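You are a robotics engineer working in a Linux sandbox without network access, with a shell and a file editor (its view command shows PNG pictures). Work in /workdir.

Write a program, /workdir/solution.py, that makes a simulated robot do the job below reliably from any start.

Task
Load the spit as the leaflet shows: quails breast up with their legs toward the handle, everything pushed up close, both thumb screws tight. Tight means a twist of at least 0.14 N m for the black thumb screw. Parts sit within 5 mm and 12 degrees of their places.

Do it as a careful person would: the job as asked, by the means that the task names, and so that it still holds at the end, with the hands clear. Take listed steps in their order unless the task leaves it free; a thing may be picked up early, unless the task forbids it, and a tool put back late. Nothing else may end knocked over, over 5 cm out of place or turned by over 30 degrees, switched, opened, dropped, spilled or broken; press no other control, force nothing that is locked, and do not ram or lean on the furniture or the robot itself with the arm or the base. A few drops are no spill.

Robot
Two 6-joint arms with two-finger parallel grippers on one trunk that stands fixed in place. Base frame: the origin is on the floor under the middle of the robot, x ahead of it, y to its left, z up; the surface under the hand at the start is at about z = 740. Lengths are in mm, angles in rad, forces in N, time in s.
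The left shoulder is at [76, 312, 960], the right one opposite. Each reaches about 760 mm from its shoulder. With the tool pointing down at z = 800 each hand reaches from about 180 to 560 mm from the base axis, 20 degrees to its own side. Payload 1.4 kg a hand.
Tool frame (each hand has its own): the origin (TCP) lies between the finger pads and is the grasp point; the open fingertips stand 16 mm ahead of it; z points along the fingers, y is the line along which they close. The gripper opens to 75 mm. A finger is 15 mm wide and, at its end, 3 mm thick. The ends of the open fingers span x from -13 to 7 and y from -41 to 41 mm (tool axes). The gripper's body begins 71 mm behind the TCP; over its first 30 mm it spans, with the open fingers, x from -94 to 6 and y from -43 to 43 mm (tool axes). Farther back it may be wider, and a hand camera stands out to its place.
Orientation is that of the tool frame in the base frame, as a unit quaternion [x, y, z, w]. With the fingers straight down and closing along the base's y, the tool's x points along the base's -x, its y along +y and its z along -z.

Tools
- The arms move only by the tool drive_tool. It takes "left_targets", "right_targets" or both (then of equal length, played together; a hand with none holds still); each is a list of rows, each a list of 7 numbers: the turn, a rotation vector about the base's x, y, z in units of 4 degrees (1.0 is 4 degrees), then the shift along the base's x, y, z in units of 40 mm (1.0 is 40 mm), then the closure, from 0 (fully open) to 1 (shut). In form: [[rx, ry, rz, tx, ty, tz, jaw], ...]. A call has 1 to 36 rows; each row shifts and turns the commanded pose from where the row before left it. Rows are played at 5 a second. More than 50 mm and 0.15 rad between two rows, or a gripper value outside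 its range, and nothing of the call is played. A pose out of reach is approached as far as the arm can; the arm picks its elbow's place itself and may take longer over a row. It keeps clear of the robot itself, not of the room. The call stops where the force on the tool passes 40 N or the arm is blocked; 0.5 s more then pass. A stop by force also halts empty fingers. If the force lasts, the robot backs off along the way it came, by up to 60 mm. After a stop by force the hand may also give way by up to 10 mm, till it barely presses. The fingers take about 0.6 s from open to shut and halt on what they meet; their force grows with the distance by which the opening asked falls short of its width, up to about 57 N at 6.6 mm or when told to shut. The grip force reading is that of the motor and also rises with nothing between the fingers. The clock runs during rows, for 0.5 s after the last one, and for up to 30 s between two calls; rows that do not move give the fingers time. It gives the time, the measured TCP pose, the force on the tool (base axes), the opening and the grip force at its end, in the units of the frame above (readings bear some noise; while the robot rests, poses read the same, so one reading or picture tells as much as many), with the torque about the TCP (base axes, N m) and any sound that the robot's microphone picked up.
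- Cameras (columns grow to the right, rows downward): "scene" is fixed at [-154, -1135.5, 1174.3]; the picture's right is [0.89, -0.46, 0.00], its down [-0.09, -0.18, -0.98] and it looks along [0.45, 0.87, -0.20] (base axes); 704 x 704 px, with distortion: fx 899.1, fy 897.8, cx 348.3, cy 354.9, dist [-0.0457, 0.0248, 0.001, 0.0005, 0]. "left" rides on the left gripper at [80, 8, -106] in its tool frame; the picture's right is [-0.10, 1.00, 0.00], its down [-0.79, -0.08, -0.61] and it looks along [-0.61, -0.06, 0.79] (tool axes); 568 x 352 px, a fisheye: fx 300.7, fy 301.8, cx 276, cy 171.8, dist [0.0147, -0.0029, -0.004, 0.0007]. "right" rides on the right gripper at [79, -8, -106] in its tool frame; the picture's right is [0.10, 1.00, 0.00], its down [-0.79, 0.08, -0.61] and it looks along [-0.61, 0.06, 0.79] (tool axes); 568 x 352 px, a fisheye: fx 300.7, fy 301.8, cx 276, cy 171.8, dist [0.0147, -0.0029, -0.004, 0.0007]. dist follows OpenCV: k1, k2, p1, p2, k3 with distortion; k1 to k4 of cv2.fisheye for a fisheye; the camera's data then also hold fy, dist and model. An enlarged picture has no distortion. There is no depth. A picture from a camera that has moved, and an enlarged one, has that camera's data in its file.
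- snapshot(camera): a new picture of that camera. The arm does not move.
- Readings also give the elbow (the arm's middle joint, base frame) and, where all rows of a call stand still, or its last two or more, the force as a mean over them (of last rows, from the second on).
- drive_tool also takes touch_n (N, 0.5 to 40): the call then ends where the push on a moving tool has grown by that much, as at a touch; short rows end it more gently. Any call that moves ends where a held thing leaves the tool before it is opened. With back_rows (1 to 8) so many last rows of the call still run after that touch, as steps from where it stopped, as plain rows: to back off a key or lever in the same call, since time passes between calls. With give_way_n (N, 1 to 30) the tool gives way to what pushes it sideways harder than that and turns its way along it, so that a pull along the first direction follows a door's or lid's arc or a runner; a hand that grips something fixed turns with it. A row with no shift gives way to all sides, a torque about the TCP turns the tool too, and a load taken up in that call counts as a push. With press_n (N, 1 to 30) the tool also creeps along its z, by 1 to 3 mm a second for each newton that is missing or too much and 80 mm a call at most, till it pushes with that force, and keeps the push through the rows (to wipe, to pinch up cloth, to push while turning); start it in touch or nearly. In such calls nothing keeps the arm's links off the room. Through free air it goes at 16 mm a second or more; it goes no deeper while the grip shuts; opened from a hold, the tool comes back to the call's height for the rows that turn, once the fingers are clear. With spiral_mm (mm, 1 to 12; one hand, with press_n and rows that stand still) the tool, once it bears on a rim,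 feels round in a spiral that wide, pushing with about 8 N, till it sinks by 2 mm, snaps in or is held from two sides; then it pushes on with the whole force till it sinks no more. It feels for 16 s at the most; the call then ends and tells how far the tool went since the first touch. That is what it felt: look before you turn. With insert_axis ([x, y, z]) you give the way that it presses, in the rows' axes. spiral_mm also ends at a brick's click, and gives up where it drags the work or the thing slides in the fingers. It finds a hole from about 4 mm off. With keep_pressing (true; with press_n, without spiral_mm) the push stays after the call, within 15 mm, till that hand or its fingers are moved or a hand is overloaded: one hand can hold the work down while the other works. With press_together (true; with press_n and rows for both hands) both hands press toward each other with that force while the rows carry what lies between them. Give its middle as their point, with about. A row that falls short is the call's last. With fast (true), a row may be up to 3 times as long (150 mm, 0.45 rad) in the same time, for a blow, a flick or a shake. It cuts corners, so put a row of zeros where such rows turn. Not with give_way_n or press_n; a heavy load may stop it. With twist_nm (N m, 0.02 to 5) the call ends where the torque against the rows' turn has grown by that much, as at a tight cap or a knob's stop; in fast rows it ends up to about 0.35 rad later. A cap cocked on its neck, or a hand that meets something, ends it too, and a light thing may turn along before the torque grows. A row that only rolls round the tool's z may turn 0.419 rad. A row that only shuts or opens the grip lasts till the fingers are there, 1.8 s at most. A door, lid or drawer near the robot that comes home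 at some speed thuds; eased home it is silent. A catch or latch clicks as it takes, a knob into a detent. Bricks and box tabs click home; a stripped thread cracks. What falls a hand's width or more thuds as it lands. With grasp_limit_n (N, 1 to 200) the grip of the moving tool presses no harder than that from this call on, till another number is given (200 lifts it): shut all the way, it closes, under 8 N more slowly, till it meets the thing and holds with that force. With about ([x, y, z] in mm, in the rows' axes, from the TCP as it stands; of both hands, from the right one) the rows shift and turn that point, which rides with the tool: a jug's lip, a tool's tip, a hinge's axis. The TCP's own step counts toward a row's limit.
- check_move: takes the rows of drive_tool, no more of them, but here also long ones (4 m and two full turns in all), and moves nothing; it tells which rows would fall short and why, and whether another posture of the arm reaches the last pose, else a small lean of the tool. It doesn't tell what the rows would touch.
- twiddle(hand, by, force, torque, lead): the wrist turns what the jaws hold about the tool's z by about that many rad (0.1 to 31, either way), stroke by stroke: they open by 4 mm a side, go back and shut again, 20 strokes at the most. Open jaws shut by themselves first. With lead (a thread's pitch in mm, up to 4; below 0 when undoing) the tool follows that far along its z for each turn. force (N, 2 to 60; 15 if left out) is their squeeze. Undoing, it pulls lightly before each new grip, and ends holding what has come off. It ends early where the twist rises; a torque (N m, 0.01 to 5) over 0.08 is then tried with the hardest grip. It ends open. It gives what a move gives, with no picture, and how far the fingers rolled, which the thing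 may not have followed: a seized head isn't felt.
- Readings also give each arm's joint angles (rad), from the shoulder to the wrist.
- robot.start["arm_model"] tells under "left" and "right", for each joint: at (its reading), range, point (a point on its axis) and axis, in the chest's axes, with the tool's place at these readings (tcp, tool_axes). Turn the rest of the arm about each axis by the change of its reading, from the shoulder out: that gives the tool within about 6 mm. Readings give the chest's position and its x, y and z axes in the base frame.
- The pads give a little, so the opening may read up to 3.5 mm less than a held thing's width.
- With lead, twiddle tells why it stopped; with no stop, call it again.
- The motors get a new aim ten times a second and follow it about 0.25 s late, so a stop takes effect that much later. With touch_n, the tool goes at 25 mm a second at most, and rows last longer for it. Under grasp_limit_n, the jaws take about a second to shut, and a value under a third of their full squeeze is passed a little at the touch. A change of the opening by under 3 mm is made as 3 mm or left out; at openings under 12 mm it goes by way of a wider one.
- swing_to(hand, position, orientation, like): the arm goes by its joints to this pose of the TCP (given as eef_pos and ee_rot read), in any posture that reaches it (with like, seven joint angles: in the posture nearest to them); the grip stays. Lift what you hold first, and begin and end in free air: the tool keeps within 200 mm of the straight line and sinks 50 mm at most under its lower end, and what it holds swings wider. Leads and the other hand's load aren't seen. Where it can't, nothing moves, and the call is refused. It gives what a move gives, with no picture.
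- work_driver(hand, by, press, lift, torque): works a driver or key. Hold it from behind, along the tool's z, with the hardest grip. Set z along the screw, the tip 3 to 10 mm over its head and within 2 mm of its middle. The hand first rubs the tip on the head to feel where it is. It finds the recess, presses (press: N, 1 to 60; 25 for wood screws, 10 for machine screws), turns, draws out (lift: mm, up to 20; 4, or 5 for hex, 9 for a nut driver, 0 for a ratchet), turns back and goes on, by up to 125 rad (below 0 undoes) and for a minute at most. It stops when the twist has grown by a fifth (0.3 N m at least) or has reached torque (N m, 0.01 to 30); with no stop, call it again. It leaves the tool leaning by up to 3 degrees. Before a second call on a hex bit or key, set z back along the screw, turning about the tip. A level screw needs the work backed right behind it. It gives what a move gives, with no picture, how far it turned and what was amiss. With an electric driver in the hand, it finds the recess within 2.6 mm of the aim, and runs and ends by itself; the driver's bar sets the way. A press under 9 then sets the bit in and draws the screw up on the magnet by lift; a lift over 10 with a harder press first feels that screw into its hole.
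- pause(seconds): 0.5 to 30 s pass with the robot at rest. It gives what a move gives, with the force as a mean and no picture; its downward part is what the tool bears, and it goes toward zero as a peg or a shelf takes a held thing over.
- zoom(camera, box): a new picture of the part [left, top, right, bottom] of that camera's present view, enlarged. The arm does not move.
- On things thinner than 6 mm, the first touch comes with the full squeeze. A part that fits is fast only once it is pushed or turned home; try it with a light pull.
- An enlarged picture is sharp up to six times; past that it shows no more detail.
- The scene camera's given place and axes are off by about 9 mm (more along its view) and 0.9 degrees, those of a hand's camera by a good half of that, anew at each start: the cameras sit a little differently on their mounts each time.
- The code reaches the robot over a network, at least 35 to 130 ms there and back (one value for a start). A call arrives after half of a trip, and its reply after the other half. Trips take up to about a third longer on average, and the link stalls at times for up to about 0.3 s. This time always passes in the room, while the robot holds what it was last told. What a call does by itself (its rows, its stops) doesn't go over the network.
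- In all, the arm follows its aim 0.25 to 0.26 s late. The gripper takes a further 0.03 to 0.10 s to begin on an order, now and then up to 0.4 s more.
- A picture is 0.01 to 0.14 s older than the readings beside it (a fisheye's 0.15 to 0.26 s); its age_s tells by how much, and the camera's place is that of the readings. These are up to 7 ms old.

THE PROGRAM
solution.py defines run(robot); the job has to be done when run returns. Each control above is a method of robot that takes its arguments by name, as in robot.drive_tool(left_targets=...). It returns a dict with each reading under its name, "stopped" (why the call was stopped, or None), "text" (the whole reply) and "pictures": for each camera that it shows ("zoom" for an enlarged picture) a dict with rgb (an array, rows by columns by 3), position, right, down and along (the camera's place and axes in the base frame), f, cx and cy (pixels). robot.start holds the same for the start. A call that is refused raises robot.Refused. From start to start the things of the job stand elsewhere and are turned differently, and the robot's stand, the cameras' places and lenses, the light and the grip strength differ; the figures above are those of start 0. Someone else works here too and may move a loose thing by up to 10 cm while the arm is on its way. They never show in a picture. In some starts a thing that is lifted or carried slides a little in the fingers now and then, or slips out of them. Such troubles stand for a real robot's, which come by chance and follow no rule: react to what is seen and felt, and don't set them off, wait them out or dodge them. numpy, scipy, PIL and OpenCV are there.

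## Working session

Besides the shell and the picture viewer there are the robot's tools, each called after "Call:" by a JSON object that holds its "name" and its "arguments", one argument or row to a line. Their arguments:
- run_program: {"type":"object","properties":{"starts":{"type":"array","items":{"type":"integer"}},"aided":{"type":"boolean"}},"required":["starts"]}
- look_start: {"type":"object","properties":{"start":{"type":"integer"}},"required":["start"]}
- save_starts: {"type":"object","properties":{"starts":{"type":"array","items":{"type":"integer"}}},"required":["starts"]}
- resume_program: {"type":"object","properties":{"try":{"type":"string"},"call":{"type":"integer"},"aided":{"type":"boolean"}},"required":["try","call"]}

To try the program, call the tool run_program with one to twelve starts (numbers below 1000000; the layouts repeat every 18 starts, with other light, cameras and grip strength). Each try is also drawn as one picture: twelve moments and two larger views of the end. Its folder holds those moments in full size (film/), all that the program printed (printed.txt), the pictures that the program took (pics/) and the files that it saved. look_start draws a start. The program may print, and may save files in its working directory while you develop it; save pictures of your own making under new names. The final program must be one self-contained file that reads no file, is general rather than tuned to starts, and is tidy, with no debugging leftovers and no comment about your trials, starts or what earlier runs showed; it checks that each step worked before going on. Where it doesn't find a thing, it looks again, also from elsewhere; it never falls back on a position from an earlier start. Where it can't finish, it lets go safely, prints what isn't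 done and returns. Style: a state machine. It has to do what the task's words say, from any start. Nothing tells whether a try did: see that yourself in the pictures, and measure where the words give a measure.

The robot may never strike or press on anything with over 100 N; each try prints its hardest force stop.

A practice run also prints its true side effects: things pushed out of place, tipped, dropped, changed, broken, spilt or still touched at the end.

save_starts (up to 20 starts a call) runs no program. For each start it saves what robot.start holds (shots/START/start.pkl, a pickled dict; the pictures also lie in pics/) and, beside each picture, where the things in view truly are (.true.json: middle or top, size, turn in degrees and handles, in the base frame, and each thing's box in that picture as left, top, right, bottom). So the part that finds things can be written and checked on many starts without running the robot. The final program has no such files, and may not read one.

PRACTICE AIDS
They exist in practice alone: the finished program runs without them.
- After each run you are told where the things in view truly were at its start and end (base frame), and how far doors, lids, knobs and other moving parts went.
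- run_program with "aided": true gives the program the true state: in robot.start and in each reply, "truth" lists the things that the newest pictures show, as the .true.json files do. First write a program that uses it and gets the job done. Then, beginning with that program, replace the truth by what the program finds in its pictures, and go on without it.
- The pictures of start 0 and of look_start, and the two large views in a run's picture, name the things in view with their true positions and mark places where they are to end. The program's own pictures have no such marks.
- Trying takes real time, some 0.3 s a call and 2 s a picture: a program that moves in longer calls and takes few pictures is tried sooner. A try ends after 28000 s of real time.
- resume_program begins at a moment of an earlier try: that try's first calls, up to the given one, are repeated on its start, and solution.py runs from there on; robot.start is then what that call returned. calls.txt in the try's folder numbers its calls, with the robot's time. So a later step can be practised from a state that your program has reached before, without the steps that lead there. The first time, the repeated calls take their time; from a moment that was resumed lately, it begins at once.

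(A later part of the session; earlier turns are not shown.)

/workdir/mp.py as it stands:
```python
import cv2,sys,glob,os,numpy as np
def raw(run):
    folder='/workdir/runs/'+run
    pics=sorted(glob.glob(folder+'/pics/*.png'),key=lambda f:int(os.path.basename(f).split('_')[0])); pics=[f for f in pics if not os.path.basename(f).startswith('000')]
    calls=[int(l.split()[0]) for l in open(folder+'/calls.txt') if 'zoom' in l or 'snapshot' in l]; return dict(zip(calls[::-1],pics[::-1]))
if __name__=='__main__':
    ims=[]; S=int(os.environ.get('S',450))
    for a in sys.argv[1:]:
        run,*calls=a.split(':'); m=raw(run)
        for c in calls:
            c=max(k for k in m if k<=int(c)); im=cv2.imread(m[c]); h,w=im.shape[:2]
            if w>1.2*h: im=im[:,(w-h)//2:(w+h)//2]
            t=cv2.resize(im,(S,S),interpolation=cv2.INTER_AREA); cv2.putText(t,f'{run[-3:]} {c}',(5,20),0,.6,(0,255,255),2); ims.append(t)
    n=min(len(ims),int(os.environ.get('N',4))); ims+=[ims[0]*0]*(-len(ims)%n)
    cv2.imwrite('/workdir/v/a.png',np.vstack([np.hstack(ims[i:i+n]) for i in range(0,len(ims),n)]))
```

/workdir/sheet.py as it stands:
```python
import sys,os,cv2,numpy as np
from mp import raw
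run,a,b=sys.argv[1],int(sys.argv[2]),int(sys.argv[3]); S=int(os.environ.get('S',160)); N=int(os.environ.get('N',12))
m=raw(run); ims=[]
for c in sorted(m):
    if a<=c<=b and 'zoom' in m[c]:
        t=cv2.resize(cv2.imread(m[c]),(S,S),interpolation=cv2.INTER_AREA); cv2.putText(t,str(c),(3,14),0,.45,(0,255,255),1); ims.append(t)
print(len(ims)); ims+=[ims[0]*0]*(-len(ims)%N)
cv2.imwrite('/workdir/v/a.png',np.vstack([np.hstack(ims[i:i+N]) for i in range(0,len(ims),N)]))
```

View /workdir/runs/056_start106/film.png

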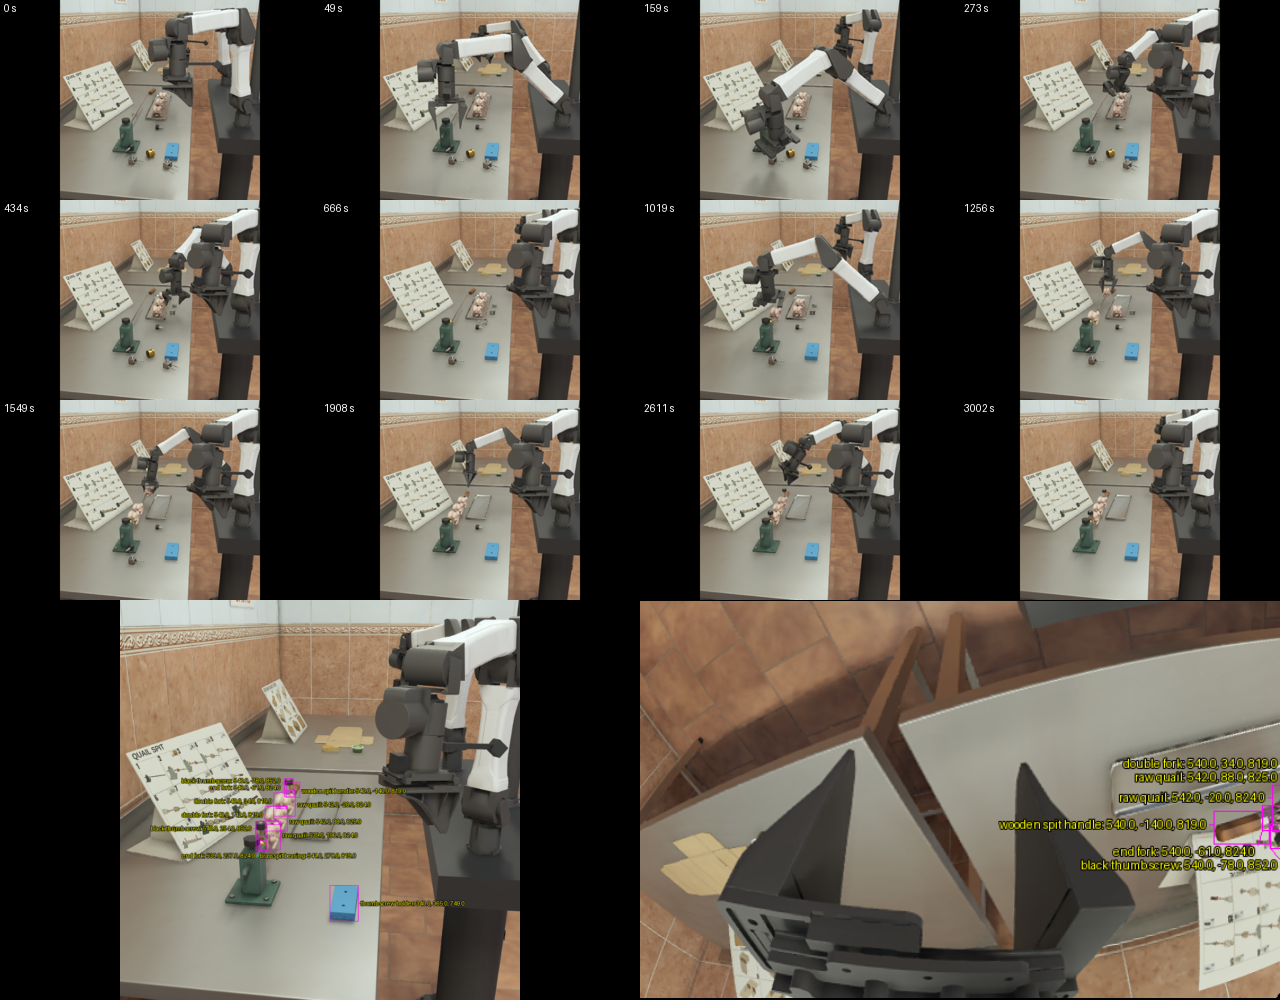

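```bash
cd /workdir && ./TQ 055 | cut -c1-330; grep -n "twist" src/*.py; tail -2 m1.txt; sed -n 76,330p src/b_robot.py
```

```text
055_start38: |l -3 1 3 1 3 0 0 3 3 1 5 2 2 1 3 0 0 -5*(93) 5*(2) |r 2 1 3 1 4 3 2 5 3 3 2 2 4 1 2 3 3 6 2 8*(85) 1*(20) |r -3*(17) 20(44) 1*(16)
055_start40: |l 6 2 2 2 4 4 2 6 5 -1 2 5 5 13 -4*(10) 4 3*(9) |l 5 -1 5 4 5 6 3 6 8 8 1 5 6 3 3 5 -3*(31) 39(44)
055_start44: |l 1 2 -3 4 8 6 4 4 1 -1 3 4 -1 25(155) 32(42) |r 2 3 7 -2 1 5 2 5 3 4 6 0 4 5 1 0 2 20(124) 2*(18) 9*(12) |r -4 |r 25(122) 15*(14)
055_start47: |l 3 0 8 2 4 4 -3 1 3 2 3 3 5 27(156) 12 7 8 -2 -7*(28) 18(44) 0*(29) |r 3 5 4 2 2 9 5 6 1 1 3 7 4 4 7 6 1*(86) 10*(22)
055_start51: |l 2 2 2 1 -3 1 2 4 7 1 6 5 2 17(156) -5*(6) 3*(4) |r 1 5 6 8 5 5 4 4 4 2 6 2 7 7 4 5 1*(43) 13*(28)
055_start52: |l 2 5 -1 4 0 3 2 7 4 4 2 1 -1 -3*(124) 27(43) |r 9 2 5 5 2 4 -1 3 7 4 5 4 0 2 7 0 -4*(74) 28(44)
055_start54: |l 6 3 3 3 0 1 5 0 4 1 4 6 5 -5*(152) 4*(19) |r 1 2 2 2 5 1 1 0 -2 1 -4 6 1 6 3 -1 1 21(123) -5*(14) -4*(7) |r -7 |r -3*(119) 20(44) 2*(3)
055_start66: |l -3 -1 1 -4 1 -1 1 -4 -1 0 -1 -1 2 0 0 0 1 -12*(93) 23(44) 27(45) |r 3 -3 -2 -4 1 -3 2 1 1 6 -3 5 -3 -1 -1 -2 -1 -5 0 -5 1 0 -2 2 22*(68) 33*(10) |r -4 |r 20(89) 18(89) 5*(9) 33*(9)
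055_start67: |l 1 2 2 1 1 -2 -3 6 4 0 5 4 -1 -1 1 1 0*(64) 27(44) |r 4 -2 -1 -1 -7 4 -6 0 0 0 3 -2 5 3 -3 2 1 21(124) 7 12 7 8 10 -4*(12) 34(45) |r -3 |r 1*(120) 21*(10)
055_start71: |l 3 0 1 2 0 2 1 2 1 3 0 2 -2 1 0 1 -1 1*(111) 36(43) |r -2 6 8 -2 4 1 4 6 4 3 5 0 7 4 -1 3 22(135) -2*(8) 0*(7) |r -9 |r -6*(116) 12*(12)
055_start81: |l -1 1 3 -2 4 1 1 1 0 0 4 4 2 6 3 -1 -5*(29) 38(43) |r 4 4 7 7 8 5 6 4 11 8 6 2 4 5 23(144) -6*(8) 22(44) 23(44) 9 -2*(5) -4*(7)
src/b_robot.py:108:        self.stopped, self.in_step, self.rested, self.calls, self.twist = None, False, False, 0, 0.0
src/b_robot.py:167:        self.motors, self.twist = motors, reply[self.name + "_torque"][2]
src/l_screws.py:118:        """Turns a screw stroke by stroke until it twice holds against the twist, or undoes it by one stroke.
src/l_screws.py:145:            arm.follow(arc(first, end, step, 4.0) + arc(end, end, step), np.zeros(6), twist_nm=1.0 if undo else TWIST)
src/l_screws.py:146:            held_up.append("torque grew" in (arm.stopped or "") or arm.twist > TWIST + WRIST_FRICTION)
   transfer screw [592.1 219. ] -> [400.  45.] clear 1s
   transfer end fork [615.1 138.6] -> [365.  10.] clear 2s
def camera_pose(picture):
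    axes = np.array([picture["right"], picture["down"], picture["along"]], float).T
    return pose(Rotation.from_matrix(axes).as_matrix(), picture["position"])


# ---------------------------------------------------------------------------
# Arms: soft joints with friction and backlash, driven through Cartesian rows
# ---------------------------------------------------------------------------
FRICTION = np.array([[7.2, 8.2, 8.6, 20.2, 16.3, 15.3], [0, 2.4, 1.9, 3.6, 7.5, 0]]) * 1e-3  # rad, and rad for each N m
SAG = np.array([[0, -1.1, -5.5, 0, 0, 0], [0, -0.5, 0.5, 0, -4.2, 0]]) * 1e-3
BACKLASH = deg([0.19, 0.07, 0.0, 0.04, 0.09, 0.08])
STIFFNESS = np.array([75.0, 75.0, 75.0, 10.0, 10.0, 10.0])
GIVE = deg([0.0, 0.07, 0.045, 0.5, 0.55, 0.0])
WORKING_POSTURE = np.array([0.0, 0.3, 1.8, 1.04, np.pi / 2, 0.0])
FULL_OPENING = 75.0


class Arm:
    """One arm. Its poses and joint angles are the true ones, after calibration."""

    def __init__(self, robot, name, side):
        self.robot, self.name, self.side, self.partner = robot, name, side, None
        self.motors = np.delete(robot.start["arm_model"][name]["at"], 2)
        self.command = forward(self.motors, side)
        self.aim = self.motors.copy()
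        self.wide_picture = robot.start["pictures"][name]
        self.nominal_mount = inverse(self.command) @ camera_pose(self.wide_picture)
        self.set_calibration(np.zeros(19))
        self.play = np.zeros(6)
        self.own_lag, self.recent_lag = np.zeros((2, 6)), np.zeros(6)
        self.way, self.taut, self.strain = np.zeros(6), np.zeros(6), np.zeros(6)
        self.opening = self.width = FULL_OPENING
        self.stopped, self.in_step, self.rested, self.calls, self.twist = None, False, False, 0, 0.0
        self.held, self.grasp, self.held_width, self.taken_at = None, None, 0.0, None

    def set_calibration(self, values):
        """Six joint offsets, the camera's mount, the shoulder's turn, the tool's shift and the amount of backlash."""
        self.calibration, self.offsets, self.slack = values, values[:6], 1 + values[18]
        self.mount = self.nominal_mount @ pose(turn(values[6:9]), values[9:12])
        self.base = turned(np.eye(4), values[12:15], shoulder(self.side))
        exact, offset = (forward(WORKING_POSTURE + share * self.offsets, self.side)[:3, 3] for share in (0, 1))
        self.shift = exact - offset + values[15:18]

    def shift_at(self, q):
        """The tool's shift makes up for the joint offsets in the working posture; it fades as the arm stretches."""
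        bend = (q[2] - ELBOW_BEND) / 2
        x, y, z = self.shift
        lengthwise = np.sin(q[1] + bend) * (x * np.cos(q[0]) - y * self.side * np.sin(q[0])) + z * np.cos(q[1] + bend)
        return self.shift * min(1, 36 * np.sin(bend) / max(abs(lengthwise), 1e-6))

    def joints_for(self, motors, play):
        q = motors + self.offsets + play * self.slack
        return q + GIVE * gravity_load(q, self.side)

    def motors_for(self, q):
        return q - self.offsets - GIVE * gravity_load(q - GIVE * gravity_load(q, self.side), self.side)

    def tool_at(self, q):
        return self.base @ shifted(forward(q, self.side), self.shift_at(q))

    @property
    def q(self):
        return self.joints_for(self.motors, self.play)

    @property
    def tool(self):
        return self.tool_at(self.q)

    @property
    def held_pose(self):
        return self.tool @ inverse(self.grasp)

    def reach(self, T, margin=0.07):
        """Joint angles for a tool pose, or None if a joint would be near its end."""
        T, shift = inverse(self.base) @ T, 0.3 * self.shift
        for _ in range(6):
            q = solve_joints(shifted(T, -shift), self.side)
            if q is None:
                return None
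            used, shift = shift, self.shift_at(q)
            if norm(shift - used) < 0.1:
                break
        if q[2] < ELBOW_BEND + 0.22 + 2 * margin:
            return None
        motors = q - self.offsets
        return q if min((motors - JOINT_LOW).min(), (JOINT_HIGH - motors).min()) > margin else None

    # -- readings
    def read(self, reply):
        motors = np.delete(reply[self.name + "_joint angles"], 2)
        self.play = np.clip(self.play - (motors - self.motors), -BACKLASH, BACKLASH)
        self.motors, self.twist = motors, reply[self.name + "_torque"][2]
        self.width, self.stopped, self.rested = reply[self.name + "_width"], reply["stopped"], False

    def rest(self):
        """The joints creep on for a moment after a move, and pictures lag."""
        if not self.rested:
            self.read(self.robot.pause(seconds=0.5))
            self.rested = True

    def lose_aim(self, reason):
        """After a stop the robot aims at where the arm stands; that is known only roughly until the next swing."""
        self.stopped, self.in_step = reason, False
        self.aim, self.taut, self.strain = self.motors.copy(), np.zeros(6), np.zeros(6)
        self.command = forward(self.aim, self.side)

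    def regain_aim(self):
        """Gives the robot an absolute aim, so that its rows count from a known pose again."""
        self.aim, self.taut = np.clip(self.motors, JOINT_LOW + 0.03, JOINT_HIGH - 0.03), np.zeros(6)
        self.command = forward(self.aim, self.side)
        try:
            self.read(self.robot.swing_to(hand=self.name, position=self.command[:3, 3].tolist(),
                                          orientation=Rotation.from_matrix(self.command[:3, :3]).as_quat().tolist(),
                                          like=np.insert(self.aim, 2, 0).tolist()))
            self.in_step, self.calls = True, 0
        except self.robot.Refused:
            pass

    def keep_in_step(self):
        """In free air: regains the aim if it is lost, or if it may have drifted over many calls."""
        if not self.in_step or (self.calls > 35 and not self.held):
            self.regain_aim()

    def snapshot(self):
        self.rest()
        return self._view(self.robot.snapshot(camera=self.name)["pictures"][self.name])

    def zoom(self, point, size):
        """Enlarged picture of about so many mm round a point."""
        self.rest()
        wide = View(self.wide_picture, self.tool @ self.mount)
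        half = np.clip(wide.focal[0] * size / 2 / norm(point - wide.eye), 40, wide.size[1] / 2 - 1)
        middle = np.clip(wide.project(point), half, wide.size - half - 0.01)
        box = [float(v) for v in np.r_[middle - half, middle + half]]
        return self._view(self.robot.zoom(camera=self.name, box=box)["pictures"]["zoom"])

    def _view(self, picture):
        view = View(picture, self.tool @ self.mount)
        view.cover(hand_at(self.tool, self.width))
        return view

    # -- rows
    def lag_at(self, q, way):
        """How far each joint stays behind its aim when it comes to q, going its way (+1 or -1)."""
        load = gravity_load(q, self.side)
        own = np.where(way > 0, *self.own_lag) * np.abs(way)
        return SAG[0] + SAG[1] * load + way * (FRICTION[0] + FRICTION[1] * np.abs(load)) + own

    def aims_along(self, path, load=None):
        """Motor aims that make the joints follow a path in spite of their friction and backlash.

        load is the torque (N m) and force (N) that the tool is to exert by the end of the path."""
        aims = []
        previous = start = self.q
        lead = self.aim - self.strain - self.motors - self.play * self.slack
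        first_strain, self.strain = self.strain, np.zeros(6)
        if load is not None:
            self.strain = jacobian(path[-1], self.side).T @ (load * [1, 1, 1, 1e-3, 1e-3, 1e-3]) / STIFFNESS
        for i, q in enumerate(path):
            moves = np.abs(q - previous) > 0.0011
            self.way = np.where(moves, np.sign(q - previous), self.way)
            self.taut = np.where((self.way == self.taut) & (np.abs(q - start) < 0.15), self.taut, 0)
            lag = self.lag_at(q, self.way) + self.recent_lag * np.exp(-norm(q - start)) - 0.002 * self.way * (self.taut == 0)
            lead = np.where(moves, lag + self.way * BACKLASH * self.slack, lead)
            previous = np.where(moves, q, previous)
            strain = first_strain + (self.strain - first_strain) * (i + 1) / len(path)
            aims.append(self.motors_for(previous) + lead + strain)
        return aims

    def rows_to(self, aims, openings):
        """Rows of drive_tool that lead through the motor aims."""
        rows = []
        for aim, opening in zip(aims, openings):
            aim = np.clip(aim, JOINT_LOW + 0.01, JOINT_HIGH - 0.01)
            aim[2] = max(aim[2], ELBOW_BEND + 0.12)
            size = difference(forward(aim, self.side), self.command)
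            count = int(max(norm(size[:3]) / 0.135, norm(size[3:]) / 45)) + 1
            for share in np.arange(1, count + 1) / count:
                T = forward(self.aim + (aim - self.aim) * share, self.side)
                step = difference(T, self.command)
                closure = float(np.clip(1 - opening / FULL_OPENING, 0, 1))
                rows.append([*map(float, step[:3] / deg(4)), *map(float, step[3:] / 40), closure])
                self.command = T
            self.aim, self.opening = aim, opening
        return rows

    def learn_lag(self, before):
        """Notes how far each joint stays behind its aim after a move in free air."""
        step = self.motors - before
        self.recent_lag *= np.exp(-norm(step))
        surprise = np.clip(self.aim - self.motors - self.lag_at(self.q, self.way) - self.recent_lag, -0.02, 0.02)
        moved = step * self.way > 0.001
        stuck = ~moved & (surprise * self.way > -0.002) & (self.way != 0)
        self.own_lag += 0.08 * surprise * moved * [self.way > 0, self.way < 0]
        self.recent_lag += 0.6 * surprise * moved + (surprise + 0.0005 * self.way) * stuck
        self.own_lag, self.recent_lag = np.clip(self.own_lag, -0.012, 0.012), np.clip(self.recent_lag, -0.022, 0.022)
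        self.taut = np.where(moved | stuck, self.way, self.taut)

    # -- paths
    def joint_path(self, goal, start=None):
        start = self.q if start is None else start
        marks = [forward(start + (goal - start) * s, self.side) for s in np.linspace(0, 1, 5)]
        steps = np.array([difference(b, a) for a, b in zip(marks, marks[1:])])
        rows = max(norm(steps[:, :3]).sum() / 0.12, norm(steps[:, 3:]).sum() / 39, np.abs(goal - start).max() / 0.15)
        return [start + (goal - start) * s for s in eased(rows)]

    def straight_path(self, goal, step=12.0, start=None):
        start = self.tool if start is None else start
        d = difference(goal, start)
        rows = max(norm(d[3:]) / step, norm(d[:3]) * 200 / step)
        path = [self.reach(between(start, goal, s), 0.02) for s in eased(rows)]
        path = list(itertools.dropwhile(lambda q: q is None, path))
        if not path or any(q is None for q in path):
            raise Trouble("a straight move leaves the reach of the %s arm" % self.name)
        return path

    # -- moves
    def follow(self, path, load=None, opening=None, **options):
        opening = self.opening if opening is None else opening
        before = self.motors
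        aims = self.aims_along(path, load)
        drive({self: self.rows_to(aims + aims[-1:], itertools.repeat(opening))}, **options)
        if load is None and not self.stopped:
            self.learn_lag(before)
        if self.held and self.stopped:
            self.read(self.robot.pause(seconds=1.0) | {"stopped": self.stopped})
        if self.held and self.width < 0.6 * self.held_width:
            thing, self.held = self.held, None
            thing.put(self.held_pose)
            raise Missing("the %s has slipped out of the %s hand" % (thing.name, self.name))

    def settle(self, goal, tolerance=1.0, tries=6, loose=()):
        """Works the tool onto a pose, moving as few joints as will do, since each one sticks and slips.

        Along the directions in loose the place matters little. Returns the miss that is left."""
        weights = np.diag([90.0, 90.0, 90.0, 1.0, 1.0, 1.0])
        for direction in loose:
            weights[3:, 3:] -= 0.75 * np.outer(direction, direction)
        for attempt in range(tries + 1):
            miss = weights @ difference(goal, self.tool)
            if norm(miss) < tolerance or attempt == tries:
                return norm(miss)
            q, options = self.q, []
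            effects = weights @ jacobian(q, self.side)
            for chosen in itertools.product((0, 1), repeat=6):
                step = np.linalg.lstsq(effects * chosen, miss, rcond=1e-6)[0]
                step /= max(1, np.abs(step).max() / 0.09, -step[2] / max(q[2] - ELBOW_BEND - 0.22, 1e-3))
                scatter = np.where(np.sign(step) == self.taut, 0.0018, 0.003) + np.maximum(0.004 - np.abs(step), 0)
                options.append((norm(miss - effects @ step) ** 2 + ((effects * chosen * scatter) ** 2).sum(), step))
            self.follow([q + min(options[1:], key=lambda option: option[0])[1]])

    def glide(self, goal, step=12.0, **options):
        self.follow(self.straight_path(goal, step), **options)

    def slide(self, start, direction, distance, limit, step=10.0, free=0.0):
```

```bash
cd /workdir && sleep 45; tail -2 m1.txt; cp -r src old/src_057; cat src/[a-z]_*.py > solution.py; python -m py_compile solution.py; diff solution.py runs/056_start100/solution.py
```

```text
   swing right tilt 0.70 2.55
   end None 9 2 changes 4 calls 646 rows 5874 pics 133 cpu 66 routes 156 4s
1417,1418c1417
<     found, T = max(fits, key=lambda result: result[0])
<     return found, true_way_up(T, views) if name == "end fork" and upset else T
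---
>     return max(fits, key=lambda result: result[0])
1442,1459d1440
< def boss_shows(T, views):
<     """How many edge points speak for the boss of an end fork at T, less those that speak against it."""
<     total = 0.0
<     for view in views:
<         seen, _ = fit(END_FORK, T, [view], (0.02, 0.02, 0.02, 2, 2, 2), spans=(1.8, 1.2, 0.8), view_slack=0.05)
<         points, pixels, normals = edges_in_view(END_FORK, seen, view)
<         boss, span = apply(inverse(seen), points)[:, 2] > 12, max(0.8 * view.scale(T[:3, 3]), 2.0)
<         if boss.any():
<             offsets, clear = edge_offsets(view, pixels[boss], normals[boss], span)
<             total += np.sum(clear * (np.abs(offsets) < 0.7 * span) - 0.3)
<     return total
< 
< 
< def true_way_up(T, views):
<     """An end fork's block and tines look the same when it is turned over; only its boss tells which way up it is."""
<     return max((T, T @ rolled(np.pi)), key=lambda way_up: boss_shows(way_up, views) + 2 * way_up[2, 2])
< 
< 
1779,1780d1759
<         if name == "end fork":
<             T = true_way_up(T, views)
2651c2630
<             if found > 0.37:
---
>             if found > kind_of("screw").sure:
```

Call:
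{"name": "run_program", "arguments": {
  "starts": [112,113,114,115,116,117,118,119,120,121,122,125]
}}

```text
start 112: the program ran to its end; ended at 2656 s after 1489 calls; force stops 0; side effects: none; picture: runs/057_start112/film.png
truly, at the start (base frame, mm): brass spit bearing middle [522.0, 335.0, 755.0], turned 71.0 degrees; end fork middle [586.0, 396.0, 756.0], turned -109.0 degrees; raw quail middle [451.0, -35.0, 771.0], turned -89.0 degrees; double fork middle [541.0, 231.0, 751.0], turned -177.0 degrees; raw quail middle [444.0, -161.0, 771.0], turned -98.0 degrees; double fork middle [316.0, 176.0, 751.0], turned -25.0 degrees; raw quail middle [439.0, -287.0, 771.0], turned -90.0 degrees; end fork middle [415.0, 335.0, 756.0], turned -60.0 degrees; wooden spit handle middle [321.0, -194.0, 753.0], turned 103.0 degrees; black thumb screw middle [429.0, 183.0, 749.0], turned -7.0 degrees; black thumb screw middle [322.0, 373.0, 753.0], turned -62.0 degrees; thumb screw holder middle [290.0, 465.0, 749.0], turned -90.0 degrees; steel quail tray middle [445.0, -160.0, 747.0], turned -93.0 degrees
truly, at the end (base frame, mm): brass spit bearing middle [491.0, 378.0, 819.0], turned 90.0 degrees; end fork middle [491.0, 39.0, 824.0], turned 89.0 degrees; raw quail middle [489.0, 296.0, 824.0], turned -90.0 degrees; double fork middle [490.0, 134.0, 819.0], turned 90.0 degrees; raw quail middle [492.0, 80.0, 824.0], turned -88.0 degrees; double fork middle [490.0, 242.0, 819.0], turned -90.0 degrees; raw quail middle [490.0, 188.0, 824.0], turned -90.0 degrees; end fork middle [489.0, 337.0, 824.0], turned -92.0 degrees; wooden spit handle middle [490.0, -40.0, 819.0], turned -91.0 degrees; black thumb screw middle [490.0, 354.0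, 852.0], turned -169.0 degrees; black thumb screw middle [490.0, 22.0, 852.0], turned 131.0 degrees; thumb screw holder middle [290.0, 465.0, 749.0], turned -90.0 degrees

start 113: the program ran to its end; ended at 2795 s after 1657 calls; force stops 0; side effects: none; picture: runs/057_start113/film.png
truly, at the start (base frame, mm): brass spit bearing middle [366.0, 430.0, 755.0], turned 179.0 degrees; end fork middle [300.0, 4.0, 756.0], turned -139.0 degrees; raw quail middle [346.0, -128.0, 771.0], turned -87.0 degrees; double fork middle [552.0, -114.0, 751.0], turned 11.0 degrees; raw quail middle [343.0, -254.0, 771.0], turned -96.0 degrees; double fork middle [489.0, 119.0, 751.0], turned 148.0 degrees; raw quail middle [341.0, -380.0, 771.0], turned -88.0 degrees; end fork middle [461.0, 215.0, 756.0], turned -9.0 degrees; wooden spit handle middle [491.0, -357.0, 753.0], turned 171.0 degrees; black thumb screw middle [651.0, 148.0, 753.0], turned 60.0 degrees; black thumb screw middle [322.0, 116.0, 752.0], turned 60.0 degrees; thumb screw holder middle [340.0, 315.0, 749.0], turned -90.0 degrees; steel quail tray middle [343.0, -253.0, 747.0], turned -91.0 degrees
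truly, at the end (base frame, mm): brass spit bearing middle [541.0, 228.0, 819.0], turned -90.0 degrees; end fork middle [539.0, 187.0, 824.0], turned -93.0 degrees; raw quail middle [539.0, 146.0, 824.0], turned -90.0 degrees; double fork middle [541.0, -16.0, 819.0], turned -90.0 degrees; raw quail middle [540.0, 38.0, 824.0], turned -90.0 degrees; double fork middle [540.0, 92.0, 819.0], turned 90.0 degrees; raw quail middle [541.0, -70.0, 824.0], turned -89.0 degrees; end fork middle [541.0, -112.0, 824.0], turned 86.0 degrees; wooden spit handle middle [540.0, -192.0, 819.0], turned -91.0 degrees; black thumb screw middle [540.0, -129.0, 852.0], turned -74.0 degrees; black thumb screw middle [540.0, 204.0, 852.0], turned 158.0 degrees; thumb screw holder middle [340.0, 315.0, 749.0], turned -90.0 degrees; steel quail tray middle [343.0, -253.0, 747.0], turned -91.0 degrees
Trouble in state fetch: the double fork sits askew in the fingers
Trouble in state turn_screw: the screw is not all the way in

start 114: the program ran to its end; ended at 2759 s after 1519 calls; force stops 0; side effects: none; picture: runs/057_start114/film.png
truly, at the start (base frame, mm): brass spit bearing middle [408.0, 223.0, 755.0], turned 90.0 degrees; end fork middle [564.0, 405.0, 756.0], turned 86.0 degrees; raw quail middle [299.0, -89.0, 771.0], turned -83.0 degrees; double fork middle [468.0, -19.0, 751.0], turned -84.0 degrees; raw quail middle [305.0, -215.0, 771.0], turned -92.0 degrees; double fork middle [321.0, 102.0, 751.0], turned 150.0 degrees; raw quail middle [313.0, -340.0, 771.0], turned -84.0 degrees; end fork middle [330.0, 250.0, 756.0], turned 172.0 degrees; wooden spit handle middle [430.0, -166.0, 753.0], turned 81.0 degrees; black thumb screw middle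 [466.0, 73.0, 749.0], turned -4.0 degrees; black thumb screw middle [391.0, 414.0, 753.0], turned -47.0 degrees; steel quail tray middle [306.0, -214.0, 747.0], turned -87.0 degrees; thumb screw holder middle [290.0, 365.0, 749.0], turned -90.0 degrees; leaflet middle [663.0, -35.0, 873.0], turned -102.0 degrees
truly, at the end (base frame, mm): brass spit bearing middle [490.0, 278.0, 819.0], turned -90.0 degrees; end fork middle [491.0, -61.0, 824.0], turned 86.0 degrees; raw quail middle [491.0, -20.0, 824.0], turned -89.0 degrees; double fork middle [490.0, 34.0, 819.0], turned -89.0 degrees; raw quail middle [489.0, 196.0, 824.0], turned -90.0 degrees; double fork middle [489.0, 142.0, 819.0], turned 90.0 degrees; raw quail middle [488.0, 88.0, 824.0], turned -90.0 degrees; end fork middle [489.0, 236.0, 824.0], turned -94.0 degrees; wooden spit handle middle [490.0, -141.0, 819.0], turned -90.0 degrees; black thumb screw middle [490.0, 254.0, 852.0], turned -175.0 degrees; black thumb screw middle [490.0, -79.0, 852.0], turned 68.0 degrees; thumb screw holder middle [290.0, 365.0, 749.0], turned -90.0 degrees; steel quail tray middle [306.0, -214.0, 747.0], turned -87.0 degrees

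start 115: the program ran to its end; ended at 2561 s after 1422 calls; force stops 0; side effects: none; picture: runs/057_start115/film.png
truly, at the start (base frame, mm): brass spit bearing middle [317.0, 133.0, 755.0], turned 93.0 degrees; end fork middle [437.0, 362.0, 756.0], turned -148.0 degrees; raw quail middle [431.0, -86.0, 771.0], turned -98.0 degrees; double fork middle [468.0, 145.0, 751.0], turned 27.0 degrees; raw quail middle [403.0, -209.0, 771.0], turned -107.0 degrees; double fork middle [480.0, 255.0, 751.0], turned 45.0 degrees; raw quail middle [377.0, -332.0, 771.0], turned -99.0 degrees; end fork middle [381.0, 249.0, 756.0], turned 104.0 degrees; wooden spit handle middle [598.0, -269.0, 753.0], turned -108.0 degrees; black thumb screw middle [432.0, 607.0, 753.0], turned -170.0 degrees; black thumb screw middle [464.0, 458.0, 753.0], turned 104.0 degrees; thumb screw holder middle [340.0, 415.0, 749.0], turned -90.0 degrees; steel quail tray middle [404.0, -208.0, 747.0], turned -102.0 degrees
truly, at the end (base frame, mm): brass spit bearing middle [541.0, 328.0, 819.0], turned 90.0 degrees; end fork middle [539.0, 287.0, 824.0], turned -93.0 degrees; raw quail middle [541.0, 30.0, 824.0], turned -89.0 degrees; double fork middle [540.0, 84.0, 819.0], turned -90.0 degrees; raw quail middle [539.0, 246.0, 824.0], turned -90.0 degrees; double fork middle [539.0, 192.0, 819.0], turned 90.0 degrees; raw quail middle [541.0, 138.0, 824.0], turned -90.0 degrees; end fork middle [541.0, -11.0, 824.0], turned 86.0 degrees; wooden spit handle middle [539.0, -91.0, 819.0], turned -90.0 degrees; black thumb screw middle [540.0, 304.0, 852.0], turned 161.0 degrees; black thumb screw middle [540.0, -29.0, 852.0], turned -172.0 degrees; thumb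 screw holder middle [340.0, 415.0, 749.0], turned -90.0 degrees; steel quail tray middle [404.0, -208.0, 747.0], turned -102.0 degrees

start 116: the program ran to its end; ended at 3188 s after 1769 calls; force stops 0; side effects: none; picture: runs/057_start116/film.png
truly, at the start (base frame, mm): brass spit bearing middle [452.0, 221.0, 755.0], turned -68.0 degrees; end fork middle [330.0, 175.0, 756.0], turned -19.0 degrees; raw quail middle [350.0, -38.0, 771.0], turned -81.0 degrees; double fork middle [463.0, 439.0, 751.0], turned -178.0 degrees; raw quail middle [359.0, -164.0, 771.0], turned -90.0 degrees; double fork middle [534.0, 233.0, 751.0], turned -103.0 degrees; raw quail middle [369.0, -289.0, 771.0], turned -82.0 degrees; end fork middle [464.0, 106.0, 756.0], turned -149.0 degrees; wooden spit handle middle [518.0, -45.0, 753.0], turned 45.0 degrees; black thumb screw middle [392.0, 358.0, 753.0], turned -89.0 degrees; black thumb screw middle [425.0, 310.0, 753.0], turned 173.0 degrees; thumb screw holder middle [340.0, 415.0, 749.0], turned -90.0 degrees; steel quail tray middle [359.0, -163.0, 747.0], turned -85.0 degrees
truly, at the end (base frame, mm): brass spit bearing middle [540.0, 328.0, 819.0], turned 90.0 degrees; end fork middle [539.0, 287.0, 824.0], turned -92.0 degrees; raw quail middle [539.0, 246.0, 824.0], turned -90.0 degrees; double fork middle [541.0, 84.0, 819.0], turned 90.0 degrees; raw quail middle [542.0, 30.0, 824.0], turned -90.0 degrees; double fork middle [540.0, 192.0, 819.0], turned 90.0 degrees; raw quail middle [541.0, 138.0, 824.0], turned -90.0 degrees; end fork middle [540.0, -11.0, 824.0], turned 89.0 degrees; wooden spit handle middle [540.0, -90.0, 819.0], turned -90.0 degrees; black thumb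 screw middle [540.0, -28.0, 852.0], turned -170.0 degrees; black thumb screw middle [540.0, 304.0, 852.0], turned -172.0 degrees; thumb screw holder middle [340.0, 415.0, 749.0], turned -90.0 degrees

start 117: the program ran to its end; ended at 2019 s after 1363 calls; force stops 0; side effects: none; picture: runs/057_start117/film.png
truly, at the start (base frame, mm): brass spit bearing middle [363.0, 66.0, 755.0], turned 86.0 degrees; end fork middle [503.0, -185.0, 756.0], turned -62.0 degrees; raw quail middle [363.0, -245.0, 771.0], turned -87.0 degrees; double fork middle [493.0, 97.0, 751.0], turned -68.0 degrees; raw quail middle [360.0, -370.0, 771.0], turned -96.0 degrees; double fork middle [583.0, 13.0, 751.0], turned -133.0 degrees; raw quail middle [358.0, -496.0, 771.0], turned -88.0 degrees; end fork middle [415.0, -23.0, 756.0], turned -160.0 degrees; wooden spit handle middle [626.0, -557.0, 753.0], turned 158.0 degrees; black thumb screw middle [427.0, 238.0, 749.0], turned -107.0 degrees; black thumb screw middle [499.0, 191.0, 762.0], turned -64.0 degrees; thumb screw holder middle [340.0, 215.0, 749.0], turned -90.0 degrees; steel quail tray middle [361.0, -370.0, 747.0], turned -91.0 degrees
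truly, at the end (base frame, mm): brass spit bearing middle [404.0, -134.0, 756.0], turned -178.0 degrees; end fork middle [503.0, -185.0, 756.0], turned -62.0 degrees; raw quail middle [363.0, -245.0, 771.0], turned -87.0 degrees; double fork middle [493.0, 97.0, 751.0], turned -68.0 degrees; raw quail middle [360.0, -370.0, 771.0], turned -96.0 degrees; double fork middle [502.0, 8.0, 751.0], turned -129.0 degrees; raw quail middle [358.0, -496.0, 771.0], turned -88.0 degrees; end fork middle [415.0, -23.0, 756.0], turned -160.0 degrees; wooden spit handle middle [626.0, -557.0, 753.0], turned 158.0 degrees; black thumb screw middle [427.0, 238.0, 749.0], turned -107.0 degrees; black thumb screw middle [382.0, 10.0, 752.0], turned -75.0 degrees; steel quail tray middle [361.0, -370.0, 747.0], turned -91.0 degrees; thumb screw holder middle [340.0, 215.0, 749.0], turned -90.0 degrees
Trouble in state clear: the double fork is not where it was
Trouble in state mount: the bearing does not go onto the rod
Trouble in state mount: the bearing does not go onto the rod
Trouble in state mount: the bearing does not go onto the rod
Trouble in state mount: the bearing does not go onto the rod
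Trouble in state mount: the bearing does not go onto the rod
Trouble in state mount: the bearing does not go onto the rod
Trouble in state mount: the bearing does not go onto the rod
Trouble in state mount: the bearing does not go onto the rod
Trouble in state mount: the bearing does not go onto the rod
Trouble in state mount: the bearing does not go onto the rod
Trouble in state mount: the bearing does not go onto the rod
Trouble in state mount: the bearing does not go onto the rod
Giving up: too many tries to recover
Not done: bearing, end fork, quail, double fork, quail, double fork, quail, end fork, handle, thumb screw, thumb screw

start 118: the program ran to its end; ended at 2860 s after 1646 calls; force stops 0; side effects: none; picture: runs/057_start118/film.png
truly, at the start (base frame, mm): brass spit bearing middle [330.0, 211.0, 755.0], turned 144.0 degrees; end fork middle [598.0, 135.0, 756.0], turned -168.0 degrees; raw quail middle [384.0, -134.0, 771.0], turned -88.0 degrees; double fork middle [636.0, 327.0, 751.0], turned -69.0 degrees; raw quail middle [380.0, -260.0, 771.0], turned -97.0 degrees; double fork middle [592.0, -192.0, 751.0], turned -60.0 degrees; raw quail middle [376.0, -386.0, 771.0], turned -89.0 degrees; end fork middle [437.0, 176.0, 756.0], turned 129.0 degrees; wooden spit handle middle [476.0, 68.0, 753.0], turned 89.0 degrees; black thumb screw middle [580.0, 213.0, 753.0], turned 116.0 degrees; black thumb screw middle [368.0, 100.0, 749.0], turned -112.0 degrees; thumb screw holder middle [340.0, 315.0, 749.0], turned -90.0 degrees; steel quail tray middle [380.0, -259.0, 747.0], turned -92.0 degrees
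truly, at the end (base frame, mm): brass spit bearing middle [540.0, 228.0, 819.0], turned 90.0 degrees; end fork middle [541.0, -112.0, 824.0], turned 88.0 degrees; raw quail middle [541.0, -71.0, 824.0], turned -90.0 degrees; double fork middle [540.0, -17.0, 819.0], turned -90.0 degrees; raw quail middle [539.0, 37.0, 824.0], turned -90.0 degrees; double fork middle [540.0, 91.0, 819.0], turned -90.0 degrees; raw quail middle [539.0, 145.0, 824.0], turned -90.0 degrees; end fork middle [539.0, 186.0, 824.0], turned -93.0 degrees; wooden spit handle middle [540.0, -193.0, 819.0], turned -90.0 degrees; black thumb screw middle [540.0, 204.0, 852.0], turned 69.0 degrees; black thumb screw middle [540.0, -130.0, 852.0], turned 170.0 degrees; thumb screw holder middle [340.0, 315.0, 749.0], turned -90.0 degrees; steel quail tray middle [380.0, -259.0, 747.0], turned -92.0 degrees
Trouble in state clear: the end fork has slipped out of the left hand
Trouble in state fetch: the double fork is not where it was

start 119: the program ran to its end; ended at 2777 s after 1553 calls; force stops 0; side effects: none; picture: runs/057_start119/film.png
truly, at the start (base frame, mm): brass spit bearing middle [441.0, 413.0, 755.0], turned -8.0 degrees; end fork middle [434.0, 40.0, 756.0], turned -154.0 degrees; raw quail middle [383.0, -126.0, 771.0], turned -83.0 degrees; double fork middle [631.0, 108.0, 751.0], turned -79.0 degrees; raw quail middle [388.0, -252.0, 771.0], turned -92.0 degrees; double fork middle [552.0, 243.0, 751.0], turned -135.0 degrees; raw quail middle [395.0, -378.0, 771.0], turned -84.0 degrees; end fork middle [617.0, 490.0, 756.0], turned -10.0 degrees; wooden spit handle middle [499.0, -347.0, 753.0], turned 94.0 degrees; black thumb screw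 middle [408.0, 179.0, 749.0], turned 35.0 degrees; black thumb screw middle [338.0, 79.0, 753.0], turned 39.0 degrees; thumb screw holder middle [340.0, 365.0, 749.0], turned -90.0 degrees; steel quail tray middle [389.0, -251.0, 747.0], turned -87.0 degrees
truly, at the end (base frame, mm): brass spit bearing middle [541.0, 278.0, 819.0], turned -90.0 degrees; end fork middle [539.0, 237.0, 824.0], turned -93.0 degrees; raw quail middle [541.0, -20.0, 824.0], turned -88.0 degrees; double fork middle [541.0, 34.0, 819.0], turned -90.0 degrees; raw quail middle [540.0, 88.0, 824.0], turned -90.0 degrees; double fork middle [539.0, 142.0, 819.0], turned 90.0 degrees; raw quail middle [539.0, 196.0, 824.0], turned -91.0 degrees; end fork middle [541.0, -61.0, 824.0], turned 87.0 degrees; wooden spit handle middle [540.0, -142.0, 819.0], turned -91.0 degrees; black thumb screw middle [540.0, 254.0, 852.0], turned 159.0 degrees; black thumb screw middle [540.0, -79.0, 852.0], turned -165.0 degrees; thumb screw holder middle [340.0, 365.0, 749.0], turned -90.0 degrees; steel quail tray middle [389.0, -251.0, 747.0], turned -87.0 degrees
Trouble in state change_hands: the fingers do not get round the quail

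start 120: the program ran to its end; ended at 3770 s after 2203 calls; force stops 0; side effects: none; picture: runs/057_start120/film.png
truly, at the start (base frame, mm): brass spit bearing middle [506.0, 151.0, 755.0], turned 102.0 degrees; end fork middle [508.0, 498.0, 756.0], turned -66.0 degrees; raw quail middle [455.0, -22.0, 771.0], turned -88.0 degrees; double fork middle [519.0, 404.0, 751.0], turned 70.0 degrees; raw quail middle [450.0, -148.0, 771.0], turned -97.0 degrees; double fork middle [609.0, 7.0, 751.0], turned 75.0 degrees; raw quail middle [447.0, -274.0, 771.0], turned -89.0 degrees; end fork middle [513.0, 284.0, 756.0], turned -137.0 degrees; wooden spit handle middle [599.0, -263.0, 753.0], turned -115.0 degrees; black thumb screw middle [430.0, 486.0, 753.0], turned -51.0 degrees; black thumb screw middle [470.0, 108.0, 749.0], turned -64.0 degrees; thumb screw holder middle [440.0, 415.0, 749.0], turned -90.0 degrees; steel quail tray middle [451.0, -147.0, 747.0], turned -92.0 degrees
truly, at the end (base frame, mm): brass spit bearing middle [641.0, 328.0, 819.0], turned 90.0 degrees; end fork middle [641.0, -10.0, 824.0], turned 87.0 degrees; raw quail middle [642.0, 31.0, 824.0], turned -90.0 degrees; double fork middle [640.0, 85.0, 819.0], turned -90.0 degrees; raw quail middle [640.0, 139.0, 824.0], turned -90.0 degrees; double fork middle [640.0, 193.0, 819.0], turned 90.0 degrees; raw quail middle [639.0, 247.0, 824.0], turned -91.0 degrees; end fork middle [640.0, 287.0, 824.0], turned -91.0 degrees; wooden spit handle middle [640.0, -91.0, 819.0], turned -90.0 degrees; black thumb screw middle [640.0, -28.0, 852.0], turned 160.0 degrees; black thumb screw middle [640.0, 305.0, 852.0], turned 62.0 degrees; thumb screw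 holder middle [440.0, 415.0, 749.0], turned -90.0 degrees
Trouble in state clear: the fingers did not get hold of the double fork
Trouble in state clear: the fingers did not get hold of the double fork
Trouble in state clear: the fingers did not get hold of the double fork
Trouble in state clear: the fingers did not get hold of the double fork
Trouble in state clear: the fingers did not get hold of the double fork
Trouble in state fetch: the double fork is not where it was
Trouble in state mount: the quail does not go onto the rod
Trouble in state fetch: the screw does not come to lie within reach

start 121: the program ran to its end; ended at 6368 s after 4076 calls; force stops 0; side effects: none; picture: runs/057_start121/film.png
truly, at the start (base frame, mm): brass spit bearing middle [421.0, 322.0, 755.0], turned 66.0 degrees; end fork middle [570.0, 466.0, 756.0], turned 5.0 degrees; raw quail middle [449.0, 18.0, 771.0], turned -85.0 degrees; double fork middle [471.0, 243.0, 751.0], turned -90.0 degrees; raw quail middle [450.0, -108.0, 771.0], turned -94.0 degrees; double fork middle [625.0, 145.0, 751.0], turned 59.0 degrees; raw quail middle [452.0, -234.0, 771.0], turned -86.0 degrees; end fork middle [417.0, 509.0, 756.0], turned -174.0 degrees; wooden spit handle middle [429.0, -375.0, 753.0], turned -20.0 degrees; black thumb screw middle [322.0, 503.0, 753.0], turned -58.0 degrees; black thumb screw middle [383.0, 213.0, 753.0], turned 180.0 degrees; thumb screw holder middle [390.0, 415.0, 749.0], turned -90.0 degrees
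truly, at the end (base frame, mm): brass spit bearing middle [591.0, 328.0, 819.0], turned -90.0 degrees; end fork middle [590.0, 288.0, 824.0], turned -90.0 degrees; raw quail middle [591.0, 31.0, 824.0], turned -90.0 degrees; double fork middle [589.0, 85.0, 819.0], turned -89.0 degrees; raw quail middle [590.0, 139.0, 824.0], turned -89.0 degrees; double fork middle [591.0, 193.0, 819.0], turned 89.0 degrees; raw quail middle [591.0, 247.0, 824.0], turned -91.0 degrees; end fork middle [591.0, -10.0, 824.0], turned 90.0 degrees; wooden spit handle middle [400.0, -374.0, 753.0], turned -2.0 degrees; black thumb screw middle [322.0, 503.0, 753.0], turned -58.0 degrees; black thumb screw middle [388.0, 227.0, 753.0], turned -168.0 degrees; thumb screw holder middle [390.0, 415.0, 749.0], turned -90.0 degrees
Trouble in state mount: the end fork has slipped out of the right hand
Trouble in state fetch: the handle does not come to lie within reach
Trouble in state fetch: the handle does not come to lie within reach
Trouble in state fetch: the handle does not come to lie within reach
Trouble in state fetch: the handle does not come to lie within reach
Trouble in state fetch: the handle does not come to lie within reach
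Trouble in state fetch: the handle has slipped out of the right hand
Trouble in state fetch: the handle does not come to lie within reach
Trouble in state fetch: the handle has slipped out of the right hand
Trouble in state fetch: the handle does not come to lie within reach
Trouble in state fetch: the handle does not come to lie within reach
Trouble in state fetch: the handle does not come to lie within reach
Trouble in state fetch: the handle does not come to lie within reach
Trouble in state fetch: the handle has slipped out of the right hand
Giving up: too many tries to recover
Not done: handle, thumb screw, thumb screw

start 122: the program ran to its end; ended at 3255 s after 1816 calls; force stops 0; side effects: none; picture: runs/057_start122/film.png
truly, at the start (base frame, mm): brass spit bearing middle [490.0, 141.0, 755.0], turned 12.0 degrees; end fork middle [505.0, 480.0, 756.0], turned 143.0 degrees; raw quail middle [418.0, -193.0, 771.0], turned -68.0 degrees; double fork middle [400.0, 87.0, 751.0], turned -53.0 degrees; raw quail middle [455.0, -313.0, 771.0], turned -77.0 degrees; double fork middle [635.0, 104.0, 751.0], turned -159.0 degrees; raw quail middle [494.0, -433.0, 771.0], turned -69.0 degrees; end fork middle [623.0, 27.0, 756.0], turned 118.0 degrees; wooden spit handle middle [696.0, -381.0, 753.0], turned 57.0 degrees; black thumb screw middle [384.0, 417.0, 753.0], turned -171.0 degrees; black thumb screw middle [498.0, 193.0, 753.0], turned 154.0 degrees; thumb screw holder middle [390.0, 315.0, 749.0], turned -90.0 degrees; steel quail tray middle [455.0, -312.0, 747.0], turned -72.0 degrees
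truly, at the end (base frame, mm): brass spit bearing middle [591.0, 228.0, 819.0], turned 90.0 degrees; end fork middle [591.0, -112.0, 824.0], turned 87.0 degrees; raw quail middle [589.0, 146.0, 824.0], turned -90.0 degrees; double fork middle [590.0, 92.0, 819.0], turned -91.0 degrees; raw quail middle [589.0, 38.0, 824.0], turned -91.0 degrees; double fork middle [590.0, -16.0, 819.0], turned 90.0 degrees; raw quail middle [591.0, -70.0, 824.0], turned -90.0 degrees; end fork middle [589.0, 186.0, 824.0], turned -93.0 degrees; wooden spit handle middle [590.0, -192.0, 819.0], turned -91.0 degrees; black thumb screw middle [590.0, 204.0, 852.0], turned 128.0 degrees; black thumb screw middle [590.0, -129.0, 852.0], turned 99.0 degrees; thumb screw holder middle [390.0, 315.0, 749.0], turned -90.0 degrees; steel quail tray middle [455.0, -312.0, 747.0], turned -72.0 degrees
Trouble in state fetch: the bearing is not where it was put

start 125: the program ran to its end; ended at 3530 s after 1940 calls; force stops 0; side effects: none; picture: runs/057_start125/film.png
truly, at the start (base frame, mm): brass spit bearing middle [509.0, 253.0, 755.0], turned -152.0 degrees; end fork middle [592.0, 327.0, 756.0], turned 14.0 degrees; raw quail middle [426.0, -194.0, 771.0], turned -80.0 degrees; double fork middle [673.0, 79.0, 751.0], turned 180.0 degrees; raw quail middle [438.0, -319.0, 771.0], turned -89.0 degrees; double fork middle [428.0, 58.0, 751.0], turned 31.0 degrees; raw quail middle [452.0, -444.0, 771.0], turned -81.0 degrees; end fork middle [619.0, -15.0, 756.0], turned -43.0 degrees; wooden spit handle middle [634.0, -146.0, 753.0], turned 101.0 degrees; black thumb screw middle [421.0, 379.0, 753.0], turned 164.0 degrees; black thumb screw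 middle [404.0, 270.0, 769.0], turned 130.0 degrees; thumb screw holder middle [407.0, 242.0, 749.0], turned -83.0 degrees; steel quail tray middle [438.0, -318.0, 747.0], turned -84.0 degrees
truly, at the end (base frame, mm): brass spit bearing middle [591.0, 178.0, 819.0], turned 90.0 degrees; end fork middle [590.0, -161.0, 824.0], turned 90.0 degrees; raw quail middle [592.0, -120.0, 824.0], turned -91.0 degrees; double fork middle [589.0, 42.0, 819.0], turned 90.0 degrees; raw quail middle [589.0, 96.0, 824.0], turned -90.0 degrees; double fork middle [590.0, -66.0, 819.0], turned -90.0 degrees; raw quail middle [591.0, -12.0, 824.0], turned -90.0 degrees; end fork middle [589.0, 137.0, 824.0], turned -92.0 degrees; wooden spit handle middle [590.0, -240.0, 819.0], turned -90.0 degrees; black thumb screw middle [590.0, -178.0, 852.0], turned 162.0 degrees; black thumb screw middle [590.0, 154.0, 852.0], turned 136.0 degrees; steel quail tray middle [434.0, -318.0, 747.0], turned -83.0 degrees; thumb screw holder middle [408.0, 242.0, 749.0], turned -84.0 degrees
Trouble in state clear: the end fork is not where it was
Trouble in state clear: the fingers do not get over the handle
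```

```bash
cd /workdir; S=190 N=10 timeout 200 python sheet.py 057_start117 120 560 && cp v/a.png v/b.png; S=150 N=13 timeout 200 python sheet.py 057_start121 1250 1800
```

```text
67
73
```

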